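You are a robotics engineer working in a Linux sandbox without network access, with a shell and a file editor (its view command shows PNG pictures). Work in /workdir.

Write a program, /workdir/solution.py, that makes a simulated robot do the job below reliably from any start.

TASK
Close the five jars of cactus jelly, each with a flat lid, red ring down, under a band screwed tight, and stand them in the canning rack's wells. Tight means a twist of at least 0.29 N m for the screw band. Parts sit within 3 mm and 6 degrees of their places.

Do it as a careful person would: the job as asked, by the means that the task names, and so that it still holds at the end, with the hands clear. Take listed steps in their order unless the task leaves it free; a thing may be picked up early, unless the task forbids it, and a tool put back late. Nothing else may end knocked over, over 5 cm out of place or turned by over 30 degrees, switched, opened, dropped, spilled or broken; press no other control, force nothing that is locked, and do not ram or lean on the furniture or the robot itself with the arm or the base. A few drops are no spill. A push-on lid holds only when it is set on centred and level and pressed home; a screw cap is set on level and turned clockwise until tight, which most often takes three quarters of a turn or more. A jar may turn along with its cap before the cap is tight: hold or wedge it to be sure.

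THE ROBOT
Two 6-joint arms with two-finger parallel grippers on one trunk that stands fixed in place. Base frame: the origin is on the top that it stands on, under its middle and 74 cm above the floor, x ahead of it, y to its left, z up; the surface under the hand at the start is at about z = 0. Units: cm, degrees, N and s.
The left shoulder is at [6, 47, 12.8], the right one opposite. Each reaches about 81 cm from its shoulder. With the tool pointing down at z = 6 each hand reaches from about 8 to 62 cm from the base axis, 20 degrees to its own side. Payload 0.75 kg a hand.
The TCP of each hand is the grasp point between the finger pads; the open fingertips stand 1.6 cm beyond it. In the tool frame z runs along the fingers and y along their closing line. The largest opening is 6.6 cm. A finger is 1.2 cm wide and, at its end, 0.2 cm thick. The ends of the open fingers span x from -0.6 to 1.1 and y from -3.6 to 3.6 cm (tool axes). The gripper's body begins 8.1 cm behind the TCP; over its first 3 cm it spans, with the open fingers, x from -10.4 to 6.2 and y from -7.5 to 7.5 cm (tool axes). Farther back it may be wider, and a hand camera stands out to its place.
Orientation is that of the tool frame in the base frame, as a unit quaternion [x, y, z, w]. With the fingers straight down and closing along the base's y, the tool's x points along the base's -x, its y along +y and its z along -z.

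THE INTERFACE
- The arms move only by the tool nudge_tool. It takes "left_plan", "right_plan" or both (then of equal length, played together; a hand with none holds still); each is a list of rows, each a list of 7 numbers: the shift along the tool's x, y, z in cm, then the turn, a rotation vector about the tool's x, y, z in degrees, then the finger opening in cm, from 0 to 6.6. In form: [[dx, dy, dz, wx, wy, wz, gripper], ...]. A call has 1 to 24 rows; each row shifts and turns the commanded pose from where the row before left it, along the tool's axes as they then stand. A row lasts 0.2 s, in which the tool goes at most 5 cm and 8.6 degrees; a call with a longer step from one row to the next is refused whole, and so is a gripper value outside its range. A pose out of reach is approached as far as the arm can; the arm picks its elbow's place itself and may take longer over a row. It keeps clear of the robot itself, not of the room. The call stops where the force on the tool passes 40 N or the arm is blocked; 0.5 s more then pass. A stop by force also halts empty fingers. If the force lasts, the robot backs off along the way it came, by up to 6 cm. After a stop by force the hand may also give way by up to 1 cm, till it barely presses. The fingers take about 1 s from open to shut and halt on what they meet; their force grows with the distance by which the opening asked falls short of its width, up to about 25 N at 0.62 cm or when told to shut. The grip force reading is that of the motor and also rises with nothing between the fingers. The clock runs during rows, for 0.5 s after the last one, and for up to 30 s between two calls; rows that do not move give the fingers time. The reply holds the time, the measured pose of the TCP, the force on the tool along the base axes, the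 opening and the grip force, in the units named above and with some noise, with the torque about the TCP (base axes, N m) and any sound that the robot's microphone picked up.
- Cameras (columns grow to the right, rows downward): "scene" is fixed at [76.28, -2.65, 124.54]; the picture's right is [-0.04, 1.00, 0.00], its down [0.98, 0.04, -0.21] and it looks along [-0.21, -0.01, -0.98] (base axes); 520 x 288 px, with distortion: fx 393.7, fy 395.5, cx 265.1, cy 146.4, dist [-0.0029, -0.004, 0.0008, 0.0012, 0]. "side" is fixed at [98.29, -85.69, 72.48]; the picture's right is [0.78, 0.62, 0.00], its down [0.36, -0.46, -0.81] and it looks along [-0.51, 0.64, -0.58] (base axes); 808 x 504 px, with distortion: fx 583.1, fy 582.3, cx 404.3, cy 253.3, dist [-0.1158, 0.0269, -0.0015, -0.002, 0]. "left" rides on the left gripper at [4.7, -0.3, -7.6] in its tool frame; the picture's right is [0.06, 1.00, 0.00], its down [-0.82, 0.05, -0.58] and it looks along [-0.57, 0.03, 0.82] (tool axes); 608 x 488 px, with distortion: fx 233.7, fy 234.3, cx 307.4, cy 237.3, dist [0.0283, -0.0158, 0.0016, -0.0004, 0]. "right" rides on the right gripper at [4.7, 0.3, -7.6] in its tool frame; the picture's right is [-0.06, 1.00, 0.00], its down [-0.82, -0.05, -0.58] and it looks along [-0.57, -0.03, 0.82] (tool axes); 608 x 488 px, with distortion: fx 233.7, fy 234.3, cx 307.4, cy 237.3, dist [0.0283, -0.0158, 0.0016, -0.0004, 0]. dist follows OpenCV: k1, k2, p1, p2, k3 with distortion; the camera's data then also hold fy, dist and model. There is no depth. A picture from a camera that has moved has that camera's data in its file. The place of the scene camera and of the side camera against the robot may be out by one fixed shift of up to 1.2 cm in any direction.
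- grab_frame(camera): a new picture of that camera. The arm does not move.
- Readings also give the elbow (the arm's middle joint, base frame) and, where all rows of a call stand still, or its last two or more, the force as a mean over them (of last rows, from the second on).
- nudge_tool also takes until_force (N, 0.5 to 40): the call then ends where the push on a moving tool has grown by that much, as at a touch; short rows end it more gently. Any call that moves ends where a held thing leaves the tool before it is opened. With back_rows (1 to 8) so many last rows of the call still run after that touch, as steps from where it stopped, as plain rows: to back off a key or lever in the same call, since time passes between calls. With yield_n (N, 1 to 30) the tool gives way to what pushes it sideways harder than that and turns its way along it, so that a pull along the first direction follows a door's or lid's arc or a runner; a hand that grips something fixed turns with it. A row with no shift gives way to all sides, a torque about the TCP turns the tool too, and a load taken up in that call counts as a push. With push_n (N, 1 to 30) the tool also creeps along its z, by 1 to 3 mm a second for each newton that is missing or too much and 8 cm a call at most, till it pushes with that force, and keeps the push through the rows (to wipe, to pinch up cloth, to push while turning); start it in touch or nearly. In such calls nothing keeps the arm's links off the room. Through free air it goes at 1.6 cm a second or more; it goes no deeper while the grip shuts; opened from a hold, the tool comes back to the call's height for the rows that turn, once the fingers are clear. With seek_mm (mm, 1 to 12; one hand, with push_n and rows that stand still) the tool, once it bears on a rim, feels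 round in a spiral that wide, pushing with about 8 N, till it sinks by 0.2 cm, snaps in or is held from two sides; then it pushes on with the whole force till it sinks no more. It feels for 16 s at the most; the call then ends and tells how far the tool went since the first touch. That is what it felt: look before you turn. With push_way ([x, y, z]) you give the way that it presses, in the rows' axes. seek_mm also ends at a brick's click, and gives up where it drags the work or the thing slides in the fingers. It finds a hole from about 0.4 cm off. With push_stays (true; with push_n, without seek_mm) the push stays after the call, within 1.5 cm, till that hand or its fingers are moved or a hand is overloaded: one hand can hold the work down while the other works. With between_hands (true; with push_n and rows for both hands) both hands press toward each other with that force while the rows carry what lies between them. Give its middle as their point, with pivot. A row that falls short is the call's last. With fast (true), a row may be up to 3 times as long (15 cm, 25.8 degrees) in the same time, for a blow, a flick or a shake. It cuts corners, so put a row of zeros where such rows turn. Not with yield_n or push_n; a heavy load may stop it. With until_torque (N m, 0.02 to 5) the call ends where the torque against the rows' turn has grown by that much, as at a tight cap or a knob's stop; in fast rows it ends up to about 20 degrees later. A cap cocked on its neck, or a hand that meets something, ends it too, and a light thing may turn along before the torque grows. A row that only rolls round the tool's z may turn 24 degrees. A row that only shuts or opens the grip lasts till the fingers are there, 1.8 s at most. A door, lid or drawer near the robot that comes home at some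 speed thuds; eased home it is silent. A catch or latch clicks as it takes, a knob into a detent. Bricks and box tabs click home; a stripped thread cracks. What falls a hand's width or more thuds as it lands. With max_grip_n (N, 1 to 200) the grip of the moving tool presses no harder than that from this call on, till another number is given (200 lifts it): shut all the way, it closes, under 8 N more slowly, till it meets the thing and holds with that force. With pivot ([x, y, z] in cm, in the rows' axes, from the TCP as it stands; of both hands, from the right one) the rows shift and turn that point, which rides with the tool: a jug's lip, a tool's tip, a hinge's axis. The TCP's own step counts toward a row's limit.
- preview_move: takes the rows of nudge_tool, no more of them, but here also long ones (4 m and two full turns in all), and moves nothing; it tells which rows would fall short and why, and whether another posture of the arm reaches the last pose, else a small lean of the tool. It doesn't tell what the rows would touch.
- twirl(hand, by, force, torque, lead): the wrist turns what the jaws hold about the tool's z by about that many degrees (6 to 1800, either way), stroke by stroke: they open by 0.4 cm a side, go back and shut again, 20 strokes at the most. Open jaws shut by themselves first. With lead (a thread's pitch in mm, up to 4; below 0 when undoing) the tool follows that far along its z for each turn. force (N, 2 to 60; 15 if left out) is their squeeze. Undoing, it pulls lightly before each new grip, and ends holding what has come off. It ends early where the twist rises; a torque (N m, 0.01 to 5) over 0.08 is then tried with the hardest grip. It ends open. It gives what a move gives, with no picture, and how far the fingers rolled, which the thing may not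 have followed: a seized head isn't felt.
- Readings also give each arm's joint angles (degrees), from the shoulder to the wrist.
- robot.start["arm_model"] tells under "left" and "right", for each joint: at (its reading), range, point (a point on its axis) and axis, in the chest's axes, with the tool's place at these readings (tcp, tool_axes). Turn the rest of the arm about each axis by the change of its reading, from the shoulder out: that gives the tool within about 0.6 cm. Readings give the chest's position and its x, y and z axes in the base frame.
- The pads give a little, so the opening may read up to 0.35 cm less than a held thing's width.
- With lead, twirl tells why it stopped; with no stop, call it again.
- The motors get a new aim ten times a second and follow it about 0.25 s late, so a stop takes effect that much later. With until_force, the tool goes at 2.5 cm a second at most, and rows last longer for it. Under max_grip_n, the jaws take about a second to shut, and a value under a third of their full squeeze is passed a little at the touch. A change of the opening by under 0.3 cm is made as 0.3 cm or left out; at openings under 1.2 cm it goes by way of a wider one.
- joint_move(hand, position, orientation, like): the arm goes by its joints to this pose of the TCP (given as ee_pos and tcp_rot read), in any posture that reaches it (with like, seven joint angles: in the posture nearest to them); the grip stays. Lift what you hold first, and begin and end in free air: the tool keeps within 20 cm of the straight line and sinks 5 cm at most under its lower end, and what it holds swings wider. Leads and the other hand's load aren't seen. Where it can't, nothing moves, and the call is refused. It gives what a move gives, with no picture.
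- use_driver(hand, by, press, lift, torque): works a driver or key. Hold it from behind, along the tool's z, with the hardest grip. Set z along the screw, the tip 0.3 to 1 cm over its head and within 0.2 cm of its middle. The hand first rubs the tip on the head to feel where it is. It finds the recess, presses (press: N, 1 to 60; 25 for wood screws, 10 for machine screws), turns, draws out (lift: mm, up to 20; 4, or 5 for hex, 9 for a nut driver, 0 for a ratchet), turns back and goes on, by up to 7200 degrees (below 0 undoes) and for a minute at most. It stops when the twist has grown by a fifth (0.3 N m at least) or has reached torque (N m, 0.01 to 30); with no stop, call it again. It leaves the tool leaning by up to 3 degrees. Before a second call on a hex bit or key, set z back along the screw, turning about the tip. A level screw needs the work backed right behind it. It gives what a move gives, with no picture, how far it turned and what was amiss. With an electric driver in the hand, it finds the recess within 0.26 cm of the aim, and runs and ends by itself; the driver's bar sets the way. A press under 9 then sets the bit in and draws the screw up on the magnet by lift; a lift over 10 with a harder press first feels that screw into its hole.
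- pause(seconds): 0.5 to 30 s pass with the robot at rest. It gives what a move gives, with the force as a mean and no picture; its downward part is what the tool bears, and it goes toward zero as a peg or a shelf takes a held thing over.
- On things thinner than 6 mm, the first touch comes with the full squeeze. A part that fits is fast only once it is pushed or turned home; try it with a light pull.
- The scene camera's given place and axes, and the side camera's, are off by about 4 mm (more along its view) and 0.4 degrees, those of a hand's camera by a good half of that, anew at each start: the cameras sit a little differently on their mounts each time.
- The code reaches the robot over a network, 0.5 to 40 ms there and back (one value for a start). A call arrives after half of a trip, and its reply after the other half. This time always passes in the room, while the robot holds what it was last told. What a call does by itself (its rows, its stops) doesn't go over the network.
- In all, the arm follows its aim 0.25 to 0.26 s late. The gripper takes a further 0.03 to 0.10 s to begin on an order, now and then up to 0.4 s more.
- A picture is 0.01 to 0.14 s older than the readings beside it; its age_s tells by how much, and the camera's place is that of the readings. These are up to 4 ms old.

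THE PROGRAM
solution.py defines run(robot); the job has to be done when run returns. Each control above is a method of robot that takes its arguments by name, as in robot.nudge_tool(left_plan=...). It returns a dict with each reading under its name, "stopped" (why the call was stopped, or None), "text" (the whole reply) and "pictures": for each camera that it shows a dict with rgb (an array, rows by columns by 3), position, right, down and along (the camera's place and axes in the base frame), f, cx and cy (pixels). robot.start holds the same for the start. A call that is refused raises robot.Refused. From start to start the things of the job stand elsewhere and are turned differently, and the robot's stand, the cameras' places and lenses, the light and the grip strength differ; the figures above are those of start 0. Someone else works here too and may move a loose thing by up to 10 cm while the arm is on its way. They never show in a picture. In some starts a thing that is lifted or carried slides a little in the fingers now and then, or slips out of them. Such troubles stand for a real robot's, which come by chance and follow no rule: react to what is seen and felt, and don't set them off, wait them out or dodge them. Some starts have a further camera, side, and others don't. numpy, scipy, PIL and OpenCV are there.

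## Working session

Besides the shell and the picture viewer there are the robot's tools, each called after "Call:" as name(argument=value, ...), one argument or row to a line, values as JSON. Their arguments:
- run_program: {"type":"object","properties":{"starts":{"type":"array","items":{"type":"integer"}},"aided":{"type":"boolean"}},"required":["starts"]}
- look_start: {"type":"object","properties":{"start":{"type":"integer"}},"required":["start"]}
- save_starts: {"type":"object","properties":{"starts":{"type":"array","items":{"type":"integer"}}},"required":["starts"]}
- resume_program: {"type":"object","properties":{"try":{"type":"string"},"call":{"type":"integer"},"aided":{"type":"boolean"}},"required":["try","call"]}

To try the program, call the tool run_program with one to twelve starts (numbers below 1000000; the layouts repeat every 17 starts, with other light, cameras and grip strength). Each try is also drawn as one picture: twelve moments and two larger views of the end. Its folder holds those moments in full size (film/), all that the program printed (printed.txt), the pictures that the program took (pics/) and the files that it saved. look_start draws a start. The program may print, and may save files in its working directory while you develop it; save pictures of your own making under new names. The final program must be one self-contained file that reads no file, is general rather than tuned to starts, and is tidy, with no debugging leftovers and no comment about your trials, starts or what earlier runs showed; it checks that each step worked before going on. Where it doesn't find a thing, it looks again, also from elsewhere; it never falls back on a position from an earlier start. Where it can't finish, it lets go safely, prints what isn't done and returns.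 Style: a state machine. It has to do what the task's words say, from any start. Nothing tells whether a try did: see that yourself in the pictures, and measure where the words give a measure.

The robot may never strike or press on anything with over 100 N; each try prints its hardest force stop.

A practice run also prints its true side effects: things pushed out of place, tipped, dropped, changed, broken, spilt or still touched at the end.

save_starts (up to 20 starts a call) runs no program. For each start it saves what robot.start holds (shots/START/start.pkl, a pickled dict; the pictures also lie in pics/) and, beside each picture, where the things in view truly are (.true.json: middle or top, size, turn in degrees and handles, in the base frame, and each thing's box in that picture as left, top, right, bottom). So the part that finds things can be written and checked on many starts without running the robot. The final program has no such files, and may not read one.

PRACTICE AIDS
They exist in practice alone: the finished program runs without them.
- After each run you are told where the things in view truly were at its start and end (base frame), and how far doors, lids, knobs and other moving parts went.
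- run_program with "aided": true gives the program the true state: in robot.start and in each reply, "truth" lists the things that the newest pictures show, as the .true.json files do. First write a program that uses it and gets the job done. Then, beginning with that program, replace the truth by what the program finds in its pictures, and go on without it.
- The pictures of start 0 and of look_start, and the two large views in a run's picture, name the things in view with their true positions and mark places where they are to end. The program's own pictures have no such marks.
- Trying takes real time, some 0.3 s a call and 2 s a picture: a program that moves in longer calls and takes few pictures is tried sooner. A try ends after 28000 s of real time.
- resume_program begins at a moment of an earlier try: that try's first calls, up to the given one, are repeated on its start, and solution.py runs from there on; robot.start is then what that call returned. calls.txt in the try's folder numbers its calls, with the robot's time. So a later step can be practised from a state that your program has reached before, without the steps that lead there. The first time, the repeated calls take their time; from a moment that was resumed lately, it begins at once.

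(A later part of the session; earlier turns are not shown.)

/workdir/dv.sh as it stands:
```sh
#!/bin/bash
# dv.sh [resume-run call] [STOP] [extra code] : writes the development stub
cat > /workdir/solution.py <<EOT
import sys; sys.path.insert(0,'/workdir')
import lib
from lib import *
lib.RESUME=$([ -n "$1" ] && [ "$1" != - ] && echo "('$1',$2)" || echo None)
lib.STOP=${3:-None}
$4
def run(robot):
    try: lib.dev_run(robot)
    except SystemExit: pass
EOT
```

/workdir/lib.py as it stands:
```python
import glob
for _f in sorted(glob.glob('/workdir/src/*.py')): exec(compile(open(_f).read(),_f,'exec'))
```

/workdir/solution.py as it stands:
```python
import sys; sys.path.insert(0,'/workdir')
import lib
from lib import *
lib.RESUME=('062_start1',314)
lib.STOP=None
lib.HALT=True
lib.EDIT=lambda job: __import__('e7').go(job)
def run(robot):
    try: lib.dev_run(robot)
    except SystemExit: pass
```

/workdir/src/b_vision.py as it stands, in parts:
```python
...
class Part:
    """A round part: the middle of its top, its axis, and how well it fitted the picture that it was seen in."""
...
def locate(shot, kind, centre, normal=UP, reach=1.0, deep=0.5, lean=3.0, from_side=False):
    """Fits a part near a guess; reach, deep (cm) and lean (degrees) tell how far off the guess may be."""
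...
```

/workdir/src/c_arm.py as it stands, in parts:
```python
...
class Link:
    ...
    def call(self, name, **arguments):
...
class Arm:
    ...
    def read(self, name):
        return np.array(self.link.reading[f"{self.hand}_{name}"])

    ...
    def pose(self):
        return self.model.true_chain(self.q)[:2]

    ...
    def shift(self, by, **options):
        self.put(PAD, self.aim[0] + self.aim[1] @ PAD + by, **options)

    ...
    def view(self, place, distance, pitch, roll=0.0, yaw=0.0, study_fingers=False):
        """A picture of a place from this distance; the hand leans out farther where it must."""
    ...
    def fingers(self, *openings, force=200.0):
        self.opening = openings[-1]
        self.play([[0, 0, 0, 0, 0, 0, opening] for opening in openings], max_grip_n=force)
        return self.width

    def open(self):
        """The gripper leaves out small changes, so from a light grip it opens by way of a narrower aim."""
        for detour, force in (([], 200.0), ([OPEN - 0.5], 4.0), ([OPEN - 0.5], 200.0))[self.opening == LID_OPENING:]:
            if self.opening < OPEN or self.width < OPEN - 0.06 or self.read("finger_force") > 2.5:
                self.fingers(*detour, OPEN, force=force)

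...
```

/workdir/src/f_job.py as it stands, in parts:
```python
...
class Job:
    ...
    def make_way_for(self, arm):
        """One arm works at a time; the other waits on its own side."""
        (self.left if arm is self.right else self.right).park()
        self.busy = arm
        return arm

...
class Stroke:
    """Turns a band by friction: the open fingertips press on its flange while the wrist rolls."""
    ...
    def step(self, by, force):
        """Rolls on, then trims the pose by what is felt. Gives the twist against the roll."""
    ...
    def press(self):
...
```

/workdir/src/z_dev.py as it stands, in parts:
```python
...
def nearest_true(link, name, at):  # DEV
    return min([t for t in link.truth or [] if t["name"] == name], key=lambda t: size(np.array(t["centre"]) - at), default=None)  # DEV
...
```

Call:
resume_program(
  try="062_start1",
  call=314,
  aided=true,
)

```text
start 1: the program crashed; ended at 564 s after 83 calls; force stops 1, the hardest at 42 N; side effects: cj band1 is still touched; picture: runs/070_start1/film.png
truly, at the start (base frame, cm): canning rack middle [51.0, -10.0, 1.9], turned 90.0 degrees; jelly jar middle [47.8, -53.2, 5.8], turned 123.0 degrees; flat lid middle [63.2, 10.9, 2.4], turned 89.0 degrees; jelly jar middle [63.3, -47.1, 5.8], turned 151.0 degrees; flat lid middle [63.4, 21.3, 2.4], turned 89.0 degrees; jelly jar middle [51.7, -39.6, 5.8], turned 93.0 degrees; flat lid middle [63.6, 31.7, 2.4], turned 89.0 degrees; jelly jar middle [37.9, -53.9, 5.8], turned -5.0 degrees; flat lid middle [63.8, 42.1, 2.4], turned 89.0 degrees; jelly jar middle [36.1, -38.5, 5.8], turned 103.0 degrees; flat lid middle [52.3, 16.4, 2.4], turned 89.0 degrees; screw band middle [39.3, 8.8, 1.8], turned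 162.0 degrees; screw band middle [36.3, 21.0, 1.8], turned -144.0 degrees; screw band middle [41.6, 32.2, 1.8], turned 89.0 degrees; screw band middle [42.0, 47.5, 1.7], turned -160.0 degrees; screw band middle [52.7, 37.2, 1.8], turned 89.0 degrees
truly, at the end (base frame, cm): canning rack middle [51.0, -10.0, 1.9], turned 90.0 degrees; jelly jar middle [47.8, -53.2, 5.8], turned 123.0 degrees; flat lid middle [63.1, 10.9, 2.4], turned 89.0 degrees; jelly jar middle [63.3, -47.1, 5.8], turned 151.0 degrees; flat lid middle [63.4, 21.3, 2.4], turned 89.0 degrees; jelly jar middle [39.1, 10.7, 5.8], turned 7.0 degrees; flat lid middle [63.6, 31.7, 2.4], turned 89.0 degrees; jelly jar middle [37.9, -53.9, 5.8], turned -5.0 degrees; flat lid middle [63.9, 42.1, 2.4], turned 89.0 degrees; jelly jar middle [36.1, -38.5, 5.8], turned 103.0 degrees; flat lid middle [39.0, 10.6, 10.6], turned -16.0 degrees; screw band middle [49.7, 25.6, 1.8], turned -172.0 degrees; screw band middle [39.1, 10.7, 10.2], turned -15.0 degrees; screw band middle [41.6, 32.2, 1.8], turned 89.0 degrees; screw band middle [42.0, 47.6, 1.7], turned -160.0 degrees; screw band middle [52.8, 37.2, 1.8], turned 89.0 degrees
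Traceback (most recent call last):
  File "solution.py", line 9, in run
    try: lib.dev_run(robot)
         ~~~~~~~~~~~^^^^^^^
  File "/workdir/src/z_dev.py", line 47, in dev_run
    if EDIT: state = EDIT(job) or state  # DEV
                     ~~~~^^^^^
  File "solution.py", line 7, in <lambda>
    lib.EDIT=lambda job: __import__('e7').go(job)
                         ~~~~~~~~~~~~~~~~~~~^^^^^
  File "/workdir/e7.py", line 29, in go
    for f in (18,18,24,28,28,28,32,32,32,35,35,35): st.step(10,f)
                                                    ~~~~~~~^^^^^^
  File "/workdir/src/f_job.py", line 762, in step
    arm.send(commands + commands[-1:] * 3)
    ~~~~~~~~^^^^^^^^^^^^^^^^^^^^^^^^^^^^^^
  File "/workdir/src/c_arm.py", line 210, in send
    self.play(rows)
    ~~~~~~~~~^^^^^^
  File "/workdir/src/c_arm.py", line 199, in play
    raise Trouble(reply["stopped"].split(";")[0])
lib.Trouble: stopped in row 2 (left hand): the force on the tool passed its limit at 42 N (the readings are from after the stop)
```

```bash
cd /workdir && cut -c1-200 runs/070_start1/log.txt
```

```text
331 shut 6.02 jar [39.5, 10.5, 5.8] 88.0 t0 band 10.2 66.0
333 twist f 0 a -33 T [0.12 0.   0.16] about axis -0.02 F [ 4.4 -8.1 -1.2] w 6.02 e [-0.3  -0.11 -0.19] jar [39.4, 10.4, 5.8] 82.0 t0 band 10.2 60.0
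335 twist f 0 a -26 T [0.13 0.04 0.16] about axis 0.05 F [ 4.6 -6.5 -0.9] w 6.02 e [-0.31 -0.09 -0.19] jar [39.4, 10.4, 5.8] 75.0 t0 band 10.2 53.0
337 twist f 0 a -19 T [ 0.09 -0.08  0.1 ] about axis 0.02 F [ 3.3 -4.8 -2. ] w 6.02 e [-0.16  0.07 -0.18] jar [39.5, 10.5, 5.8] 68.0 t0 band 10.2 46.0
339 twist f 5 a -12 T [ 0.05 -0.16  0.11] about axis 0.03 F [ 0.3 -3.7  2.3] w 6.02 e [-0.16  0.16 -0.18] jar [39.5, 10.6, 5.8] 61.0 t0 band 10.2 39.0
341 twist f 5 a -5 T [0.03 0.01 0.07] about axis 0.05 F [ 2.1 -2.8 -1.6] w 6.02 e [ 0.05  0.11 -0.16] jar [39.7, 10.5, 5.8] 54.0 t0 band 10.2 32.0
343 twist f 5 a 2 T [-0.23 -0.16  0.13] about axis 0.12 F [-1.1  0.4 -2.2] w 6.02 e [ 0.13  0.26 -0.2 ] jar [39.7, 10.7, 5.8] 47.0 t0 band 10.2 25.0
345 twist f 9 a 9 T [0.27 0.01 0.1 ] about axis 0.05 F [-4.   2.7  5.6] w 6.02 e [-0.05  0.07 -0.18] jar [39.5, 10.5, 5.8] 40.0 t0 band 10.2 18.0
347 twist f 9 a 16 T [ 0.19 -0.15  0.31] about axis 0.22 F [-5.7  4.3  7.2] w 6.02 e [-0.01  0.09 -0.19] jar [39.5, 10.5, 5.8] 33.0 t0 band 10.2 12.0
349 twist f 9 a 23 T [-0.06 -0.24  0.18] about axis 0.08 F [-5.4  4.5  8.1] w 6.02 e [ 0.08  0.14 -0.19] jar [39.6, 10.5, 5.8] 26.0 t0 band 10.2 4.0
351 twist f 13 a 30 T [ 0.3  -0.24  0.32] about axis 0.25 F [-3.8  3.4 10.7] w 6.02 e [ 0.21  0.26 -0.21] jar [39.7, 10.6, 5.8] 20.0 t0 band 10.2 -2.0
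353 twist f 13 a 37 T [ 0.06 -0.34  0.32] about axis 0.22 F [-4.6  3.1 11.6] w 6.02 e [ 0.32  0.32 -0.21] jar [39.8, 10.7, 5.8] 13.0 t0 band 10.2 -9.0
362 band [-0.   -0.18  0.07] 0.8118279569892473
372   roll -162  8 e [-0.06  0.06  0.09] F [ 4.4 -3.1 14.3] T [-0.44 -0.01  0.1 ] jar [39.0, 10.6, 5.8] 11.0 t0 band 10.2 -11.0
374   roll -162 18 e [-0.07  0.07  0.08] F [ 3.1 -3.1 21.1] T [-0.36  0.1   0.01] jar [39.0, 10.6, 5.8] 11.0 t0 band 10.2 -11.0
376   roll -152 18 e [-0.1   0.06  0.07] F [ 3.5 -3.1 22.7] T [-0.05 -0.08 -0.21] jar [39.0, 10.6, 5.8] 11.0 t0 band 10.2 -11.0
378   roll -142 18 e [-0.07  0.06  0.07] F [ 0.4 -1.  20.7] T [-0.15 -0.04 -0.15] jar [39.0, 10.6, 5.8] 10.0 t0 band 10.2 -11.0
380   roll -132 24 e [-0.05  0.18  0.08] F [-6.7  6.7 22.3] T [ 0.43  0.18 -0.34] jar [39.1, 10.6, 5.8] 10.0 t0 band 10.2 -12.0
382   roll -122 28 e [0.09 0.25 0.08] F [-1.1  1.1 32.2] T [-0.26  0.02 -0.29] jar [39.0, 10.6, 5.8] 10.0 t0 band 10.2 -12.0
384   roll -112 28 e [-0.01  0.11  0.07] F [-5.6  5.6 25.3] T [-0.01  0.08 -0.36] jar [39.0, 10.6, 5.8] 9.0 t0 band 10.2 -13.0
386   roll -102 28 e [-0.01  0.13  0.07] F [-6.6  6.7 26.2] T [ 0.31 -0.02 -0.4 ] jar [39.0, 10.6, 5.8] 9.0 t0 band 10.2 -13.0
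388   roll  -92 32 e [0.03 0.09 0.08] F [-7.9  8.4 28.6] T [-0.06 -0.01 -0.28] jar [39.0, 10.6, 5.8] 9.0 t0 band 10.2 -13.0
390   roll  -82 32 e [-0.02 -0.02  0.08] F [-5.4  4.8 32.9] T [ 0.05 -0.04 -0.48] jar [39.0, 10.6, 5.8] 8.0 t0 band 10.2 -14.0
392   roll  -72 32 e [-0.25 -0.22  0.07] F [-0.3 -1.4 36.2] T [-0.39 -0.02 -0.45] jar [39.0, 10.6, 5.8] 8.0 t0 band 10.2 -14.0
394   roll  -62 35 e [-0.43 -0.34  0.09] F [-6.7  4.  36.5] T [ 0.   -0.07 -0.47] jar [39.1, 10.7, 5.8] 7.0 t0 band 10.2 -15.0
396   roll  -52 35 e [-0.35 -0.28  0.07] F [-8.6  5.3 36.3] T [-0.32 -0.16 -0.44] jar [39.1, 10.7, 5.8] 7.0 t0 band 10.2 -15.0
397   ! stop 397 ['left_ee_pos: [38.87, 10.88, 12.77]', 'left_contact_force: [0.6, -1.7, 1.0]', 'left_gripper_width: 6.31', 'left_elbow: [19.6, 32.72, 36.09]', "left joints allow a turn about the tool
```

```bash
cd /workdir && cat > e8.py <<'EOF'
from lib import *
import lib
def go(job):
    LINK[0]=job.link; lib.WATCH='hand'
    arm=job.make_way_for(job.left); arm.open()
    def truth():
        w,f=arm.width,arm.read('finger_force')
        job.link.call('grab_frame',camera='left')
        j,b=nearest_true(job.link,'jelly jar',jar.centre),nearest_true(job.link,'screw band',jar.centre)
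        return 'w %.2f f %.0f jar %s %s band %s'%(w,f,j['centre'],j['yaw'],b['yaw'])
    lib.angles=lambda s:truth()
    for mode in ('in','wide'):
        arm.open()
        band=locate(arm.view(job.work.centre,15,20),'band',job.work.centre+0.42*UP,UP,2.5,0.8,2.0); jar=Part('closed jar',band.centre)
        lib.PRESS_OPENING={'in':4.8,'wide':6.6}[mode]; log('==',mode)
        st=Stroke(arm,band,job.free_twists)
        try:
            st.press()
            if mode=='in':
                for o in (5.3,5.8): arm.fingers(o); log('spread',truth(),arm.pose[0][2])
            for k,f in enumerate((18,18,18,24,24,24,28,28,28,28,28)):
                if mode=='in' and k==8: arm.fingers(6.2)
                st.step(12,f)
            st.step(0,0.0)
        except Trouble as t: log(t)
        arm.aim=arm.pose; arm.shift(3*UP)
    raise SystemExit
EOF
./dv.sh 062_start1 314 None "lib.HALT=True
lib.EDIT=lambda job: __import__('e8').go(job)"
```

```text
(no output)
```

Call:
resume_program(
  try="062_start1",
  call=314,
  aided=true,
)

```text
start 1: the program ran to its end; ended at 565 s after 92 calls; force stops 0; side effects: none; picture: runs/071_start1/film.png
truly, at the start (base frame, cm): canning rack middle [51.0, -10.0, 1.9], turned 90.0 degrees; jelly jar middle [47.8, -53.2, 5.8], turned 123.0 degrees; flat lid middle [63.2, 10.9, 2.4], turned 89.0 degrees; jelly jar middle [63.3, -47.1, 5.8], turned 151.0 degrees; flat lid middle [63.4, 21.3, 2.4], turned 89.0 degrees; jelly jar middle [51.7, -39.6, 5.8], turned 93.0 degrees; flat lid middle [63.6, 31.7, 2.4], turned 89.0 degrees; jelly jar middle [37.9, -53.9, 5.8], turned -5.0 degrees; flat lid middle [63.8, 42.1, 2.4], turned 89.0 degrees; jelly jar middle [36.1, -38.5, 5.8], turned 103.0 degrees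; flat lid middle [52.3, 16.4, 2.4], turned 89.0 degrees; screw band middle [39.3, 8.8, 1.8], turned 162.0 degrees; screw band middle [36.3, 21.0, 1.8], turned -144.0 degrees; screw band middle [41.6, 32.2, 1.8], turned 89.0 degrees; screw band middle [42.0, 47.5, 1.7], turned -160.0 degrees; screw band middle [52.7, 37.2, 1.8], turned 89.0 degrees
truly, at the end (base frame, cm): canning rack middle [51.0, -10.0, 1.9], turned 90.0 degrees; jelly jar middle [47.8, -53.2, 5.8], turned 123.0 degrees; flat lid middle [63.1, 10.9, 2.4], turned 89.0 degrees; jelly jar middle [63.3, -47.1, 5.8], turned 151.0 degrees; flat lid middle [63.4, 21.3, 2.4], turned 89.0 degrees; jelly jar middle [40.0, 8.4, 5.8], turned -14.0 degrees; flat lid middle [63.6, 31.7, 2.4], turned 89.0 degrees; jelly jar middle [37.9, -53.9, 5.8], turned -5.0 degrees; flat lid middle [63.9, 42.1, 2.4], turned 89.0 degrees; jelly jar middle [36.1, -38.5, 5.8], turned 103.0 degrees; flat lid middle [40.0, 8.4, 10.6], turned -37.0 degrees; screw band middle [49.6, 25.6, 1.8], turned -172.0 degrees; screw band middle [40.0, 8.4, 10.2], turned -36.0 degrees; screw band middle [41.6, 32.3, 1.8], turned 89.0 degrees; screw band middle [42.0, 47.6, 1.7], turned -160.0 degrees; screw band middle [52.7, 37.2, 1.8], turned 89.0 degrees
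```

```bash
cd /workdir && cut -c1-200 runs/071_start1/log.txt
```

```text
316 == in
320 band [-0.01 -0.14  0.02] 0.7914438502673797
330   roll -162  8 e [ 0.1  -0.07  0.06] F [-1.8  0.1 10.3] T [0.4  0.16 0.  ] w 4.81 f 0 jar [39.5, 10.5, 5.8] 88.0 band 66.0
332   roll -162 18 e [ 0.11 -0.06  0.06] F [ 4.6 -5.7 18.7] T [0.47 0.02 0.12] w 4.81 f 0 jar [39.5, 10.5, 5.8] 88.0 band 66.0
334 spread w 5.17 f 0 jar [39.5, 10.5, 5.8] 89.0 band 67.0 12.804745324061802
336 spread w 5.59 f 0 jar [39.5, 10.5, 5.8] 89.0 band 67.0 12.800921671335766
338   roll -150 18 e [0.31 0.48 0.06] F [ 3.  -1.1 20.8] T [ 0.49  0.05 -0.21] w 5.64 f 0 jar [39.6, 10.7, 5.8] 83.0 band 61.0
340   roll -138 18 e [0.68 0.78 0.04] F [ 3.5  0.7 21. ] T [ 0.36 -0.09 -0.19] w 5.66 f 0 jar [40.0, 11.1, 5.8] 72.0 band 50.0
342   roll -126 18 e [0.92 1.05 0.02] F [ 2.7  3.6 18.4] T [ 0.42 -0.05 -0.29] w 5.74 f 0 jar [40.2, 11.2, 5.8] 66.0 band 44.0
344   roll -114 24 e [1.17 0.94 0.01] F [ 2.7  5.1 24.4] T [ 0.48 -0.09 -0.33] w 5.74 f 0 jar [40.4, 11.2, 5.8] 61.0 band 39.0
346   roll -102 24 e [1.21 0.81 0.04] F [ 1.1  6.8 21.8] T [ 0.54 -0.07 -0.28] w 5.74 f 0 jar [40.4, 11.2, 5.8] 60.0 band 38.0
348   roll  -90 24 e [1.01 0.27 0.06] F [11.9 -3.6 25.5] T [ 0.29 -0.   -0.23] w 5.72 f 0 jar [40.4, 11.0, 5.8] 55.0 band 33.0
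350   roll  -78 28 e [ 0.68 -0.35  0.12] F [17.  -9.9 29.1] T [ 0.59 -0.17 -0.26] w 5.72 f 0 jar [40.2, 10.4, 5.9] 43.0 band 20.0
352   roll  -66 28 e [ 0.09 -0.94  0.22] F [ 17.8 -15.4  29.9] T [ 0.67 -0.34 -0.22] w 5.74 f 0 jar [39.9, 9.9, 6.0] 31.0 band 8.0
355   roll  -54 28 e [-0.8  -1.27  0.36] F [ 11.5 -13.2  28.7] T [ 0.69 -0.41 -0.29] w 6.04 f 0 jar [39.6, 9.5, 6.1] 18.0 band -4.0
357   roll  -42 28 e [-1.58 -1.5   0.44] F [  9.3 -14.1  30.8] T [ 0.76 -0.35 -0.17] w 6.04 f 0 jar [39.1, 9.1, 6.3] 9.0 band -14.0
359   roll  -30 28 e [-1.8  -1.59  0.43] F [  6.4 -14.9  29.1] T [ 0.61 -0.45 -0.16] w 6.04 f 0 jar [38.9, 8.8, 6.3] -4.0 band -27.0
361   roll  -30  0 e [-0.58  0.34  0.42] F [-2.   2.2 -0.5] T [ 0.08 -0.07 -0.07] w 6.23 f 0 jar [40.1, 8.4, 5.8] -9.0 band -31.0
365 == wide
369 band [-0.02 -0.16  0.03] 0.8225806451612904
379   roll -162  8 e [-0.   -0.08  0.12] F [ 3.5 -3.5 11.7] T [-0.15  0.08 -0.03] w 6.59 f 0 jar [40.1, 8.4, 5.8] -9.0 band -31.0
381   roll -162 18 e [-0.01 -0.07  0.11] F [ 2.  -2.5 17.3] T [-0.17  0.18 -0.01] w 6.59 f 0 jar [40.1, 8.4, 5.8] -9.0 band -31.0
383   roll -150 18 e [-0.07 -0.    0.09] F [-3.9  2.9 15.4] T [ 0.14  0.26 -0.24] w 6.59 f 0 jar [40.1, 8.4, 5.8] -9.0 band -31.0
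385   roll -138 18 e [-0.04  0.06  0.09] F [ 2.1 -2.7 18.3] T [-0.07  0.03 -0.27] w 6.59 f 0 jar [40.1, 8.4, 5.8] -10.0 band -32.0
387   roll -126 18 e [-0.05  0.06  0.09] F [-1.7  1.1 16. ] T [ 0.13  0.14 -0.32] w 6.59 f 0 jar [40.1, 8.4, 5.8] -10.0 band -32.0
389   roll -114 24 e [0.04 0.23 0.1 ] F [-1.   1.8 22.6] T [ 0.11 -0.05 -0.38] w 6.59 f 0 jar [40.1, 8.4, 5.8] -10.0 band -33.0
391   roll -102 24 e [0.26 0.39 0.11] F [-4.2  5.1 21.5] T [ 0.16  0.1  -0.36] w 6.59 f 0 jar [40.1, 8.4, 5.8] -11.0 band -33.0
393   roll  -90 24 e [0.26 0.32 0.1 ] F [-2.9  3.9 23.1] T [ 0.04  0.01 -0.34] w 6.59 f 0 jar [40.1, 8.4, 5.8] -11.0 band -33.0
395   roll  -78 28 e [0.05 0.09 0.1 ] F [-7.1  7.7 23.4] T [ 0.45 -0.05 -0.42] w 6.59 f 0 jar [40.0, 8.4, 5.8] -12.0 band -34.0
397   roll  -66 28 e [-0.12 -0.08  0.11] F [ 0.7  0.2 29.2] T [-0.26  0.12 -0.37] w 6.59 f 0 jar [40.0, 8.3, 5.8] -12.0 band -35.0
399   roll  -54 28 e [-0.41 -0.27  0.09] F [-3.9  2.2 27.2] T [-0.33 -0.09 -0.35] w 6.59 f 0 jar [40.0, 8.4, 5.8] -13.0 band -35.0
401   roll  -42 28 e [-0.94 -0.29  0.05] F [-3.6  0.  31.7] T [-1.    0.02 -0.29] w 6.59 f 0 jar [40.1, 8.4, 5.8] -13.0 band -35.0
403   roll  -30 28 e [-1.28 -0.15  0.06] F [-14.2   9.1  30.1] T [-1.02 -0.01 -0.54] w 6.59 f 0 jar [40.1, 8.4, 5.9] -14.0 band -36.0
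405   roll  -30  0 e [ 0.39 -0.06  0.54] F [-7.6  8.5 -3.3] T [ 0.05 -0.07 -0.1 ] w 6.59 f 0 jar [40.0, 8.4, 5.8] -14.0 band -36.0
```

```bash
cd /workdir && wc -l src/*.py && cat src/a_base.py && cat lib.py && cat dv.sh
```

```text
    91 src/a_base.py
   369 src/b_vision.py
   436 src/c_arm.py
    52 src/d_find.py
   160 src/e_room.py
   805 src/f_job.py
    58 src/z_dev.py
  1971 total
import itertools
from contextlib import suppress
from functools import cache, partial

import cv2
import numpy as np
from scipy.optimize import least_squares
from scipy.spatial.transform import Rotation

RADIAN = np.pi / 180
UP = np.array([0.0, 0.0, 1.0])
EX, EY = np.array([1.0, 0.0, 0.0]), np.array([0.0, 1.0, 0.0])


# ---------------------------------------------------------------- geometry

def unit(v):
    return v / np.maximum(np.linalg.norm(v, axis=-1, keepdims=True), 1e-9)


def size(v):
    return float(np.linalg.norm(v))


def cross(a, b):
    return a[..., [1, 2, 0]] * b[..., [2, 0, 1]] - a[..., [2, 0, 1]] * b[..., [1, 2, 0]]


def turn(axis, degrees):
    x, y, z = axis
    skew = np.array([[0, -z, y], [z, 0, -x], [-y, x, 0]], float)
    a = np.radians(degrees)
    return np.eye(3) + np.sin(a) * skew + (1 - np.cos(a)) * skew @ skew


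def to_matrix(vector):
    return turn(unit(np.asarray(vector, float)), size(vector))


def to_vector(matrix):
    return Rotation.from_matrix(matrix).as_rotvec(degrees=True)


def angle_between(a, b):
    return float(np.degrees(np.arctan2(size(cross(a, b)), np.dot(a, b))))


def swing(a, b):
    """The shortest rotation that takes direction a to direction b."""
    return turn(unit(cross(a, b)), angle_between(a, b))


def heading(degrees):
    return turn(UP, degrees)[:, 0]


def bearing(v):
    return float(np.degrees(np.arctan2(v[1], v[0])))


def wrap(degrees):
    return (degrees + 180.0) % 360.0 - 180.0


def at_height(p, z):
    return np.array([p[0], p[1], z], float)


def apart(a, b):
    """Distance seen from above."""
    return size(np.asarray(a)[:2] - np.asarray(b)[:2])


def attitude(yaw, pitch=0.0, roll=0.0):
    """Tool axes: fingers down, swung toward the heading yaw by pitch, rolled about themselves."""
    return turn(UP, yaw) @ turn(EY, 180.0 - pitch) @ turn(UP, roll)


def spokes(normal, count):
    a = unit(cross(normal, EY if abs(normal[1]) < 0.9 else EX))
    t = np.linspace(0, 2 * np.pi, count, endpoint=False)[:, None]
    return np.cos(t) * a + np.sin(t) * cross(normal, a)


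def box(xs, ys, zs, step=2.5):
    """Points that fill a box."""
    return np.array(list(itertools.product(*(np.linspace(a, b, int(np.ceil(abs(b - a) / step)) + 1) for a, b in (xs, ys, zs)))))


class Trouble(Exception):
    """A step did not work as it should."""
import glob
for _f in sorted(glob.glob('/workdir/src/*.py')): exec(compile(open(_f).read(),_f,'exec'))
#!/bin/bash
# dv.sh [resume-run call] [STOP] [extra code] : writes the development stub
cat > /workdir/solution.py <<EOT
import sys; sys.path.insert(0,'/workdir')
import lib
from lib import *
lib.RESUME=$([ -n "$1" ] && [ "$1" != - ] && echo "('$1',$2)" || echo None)
lib.STOP=${3:-None}
$4
def run(robot):
    try: lib.dev_run(robot)
    except SystemExit: pass
EOT
```

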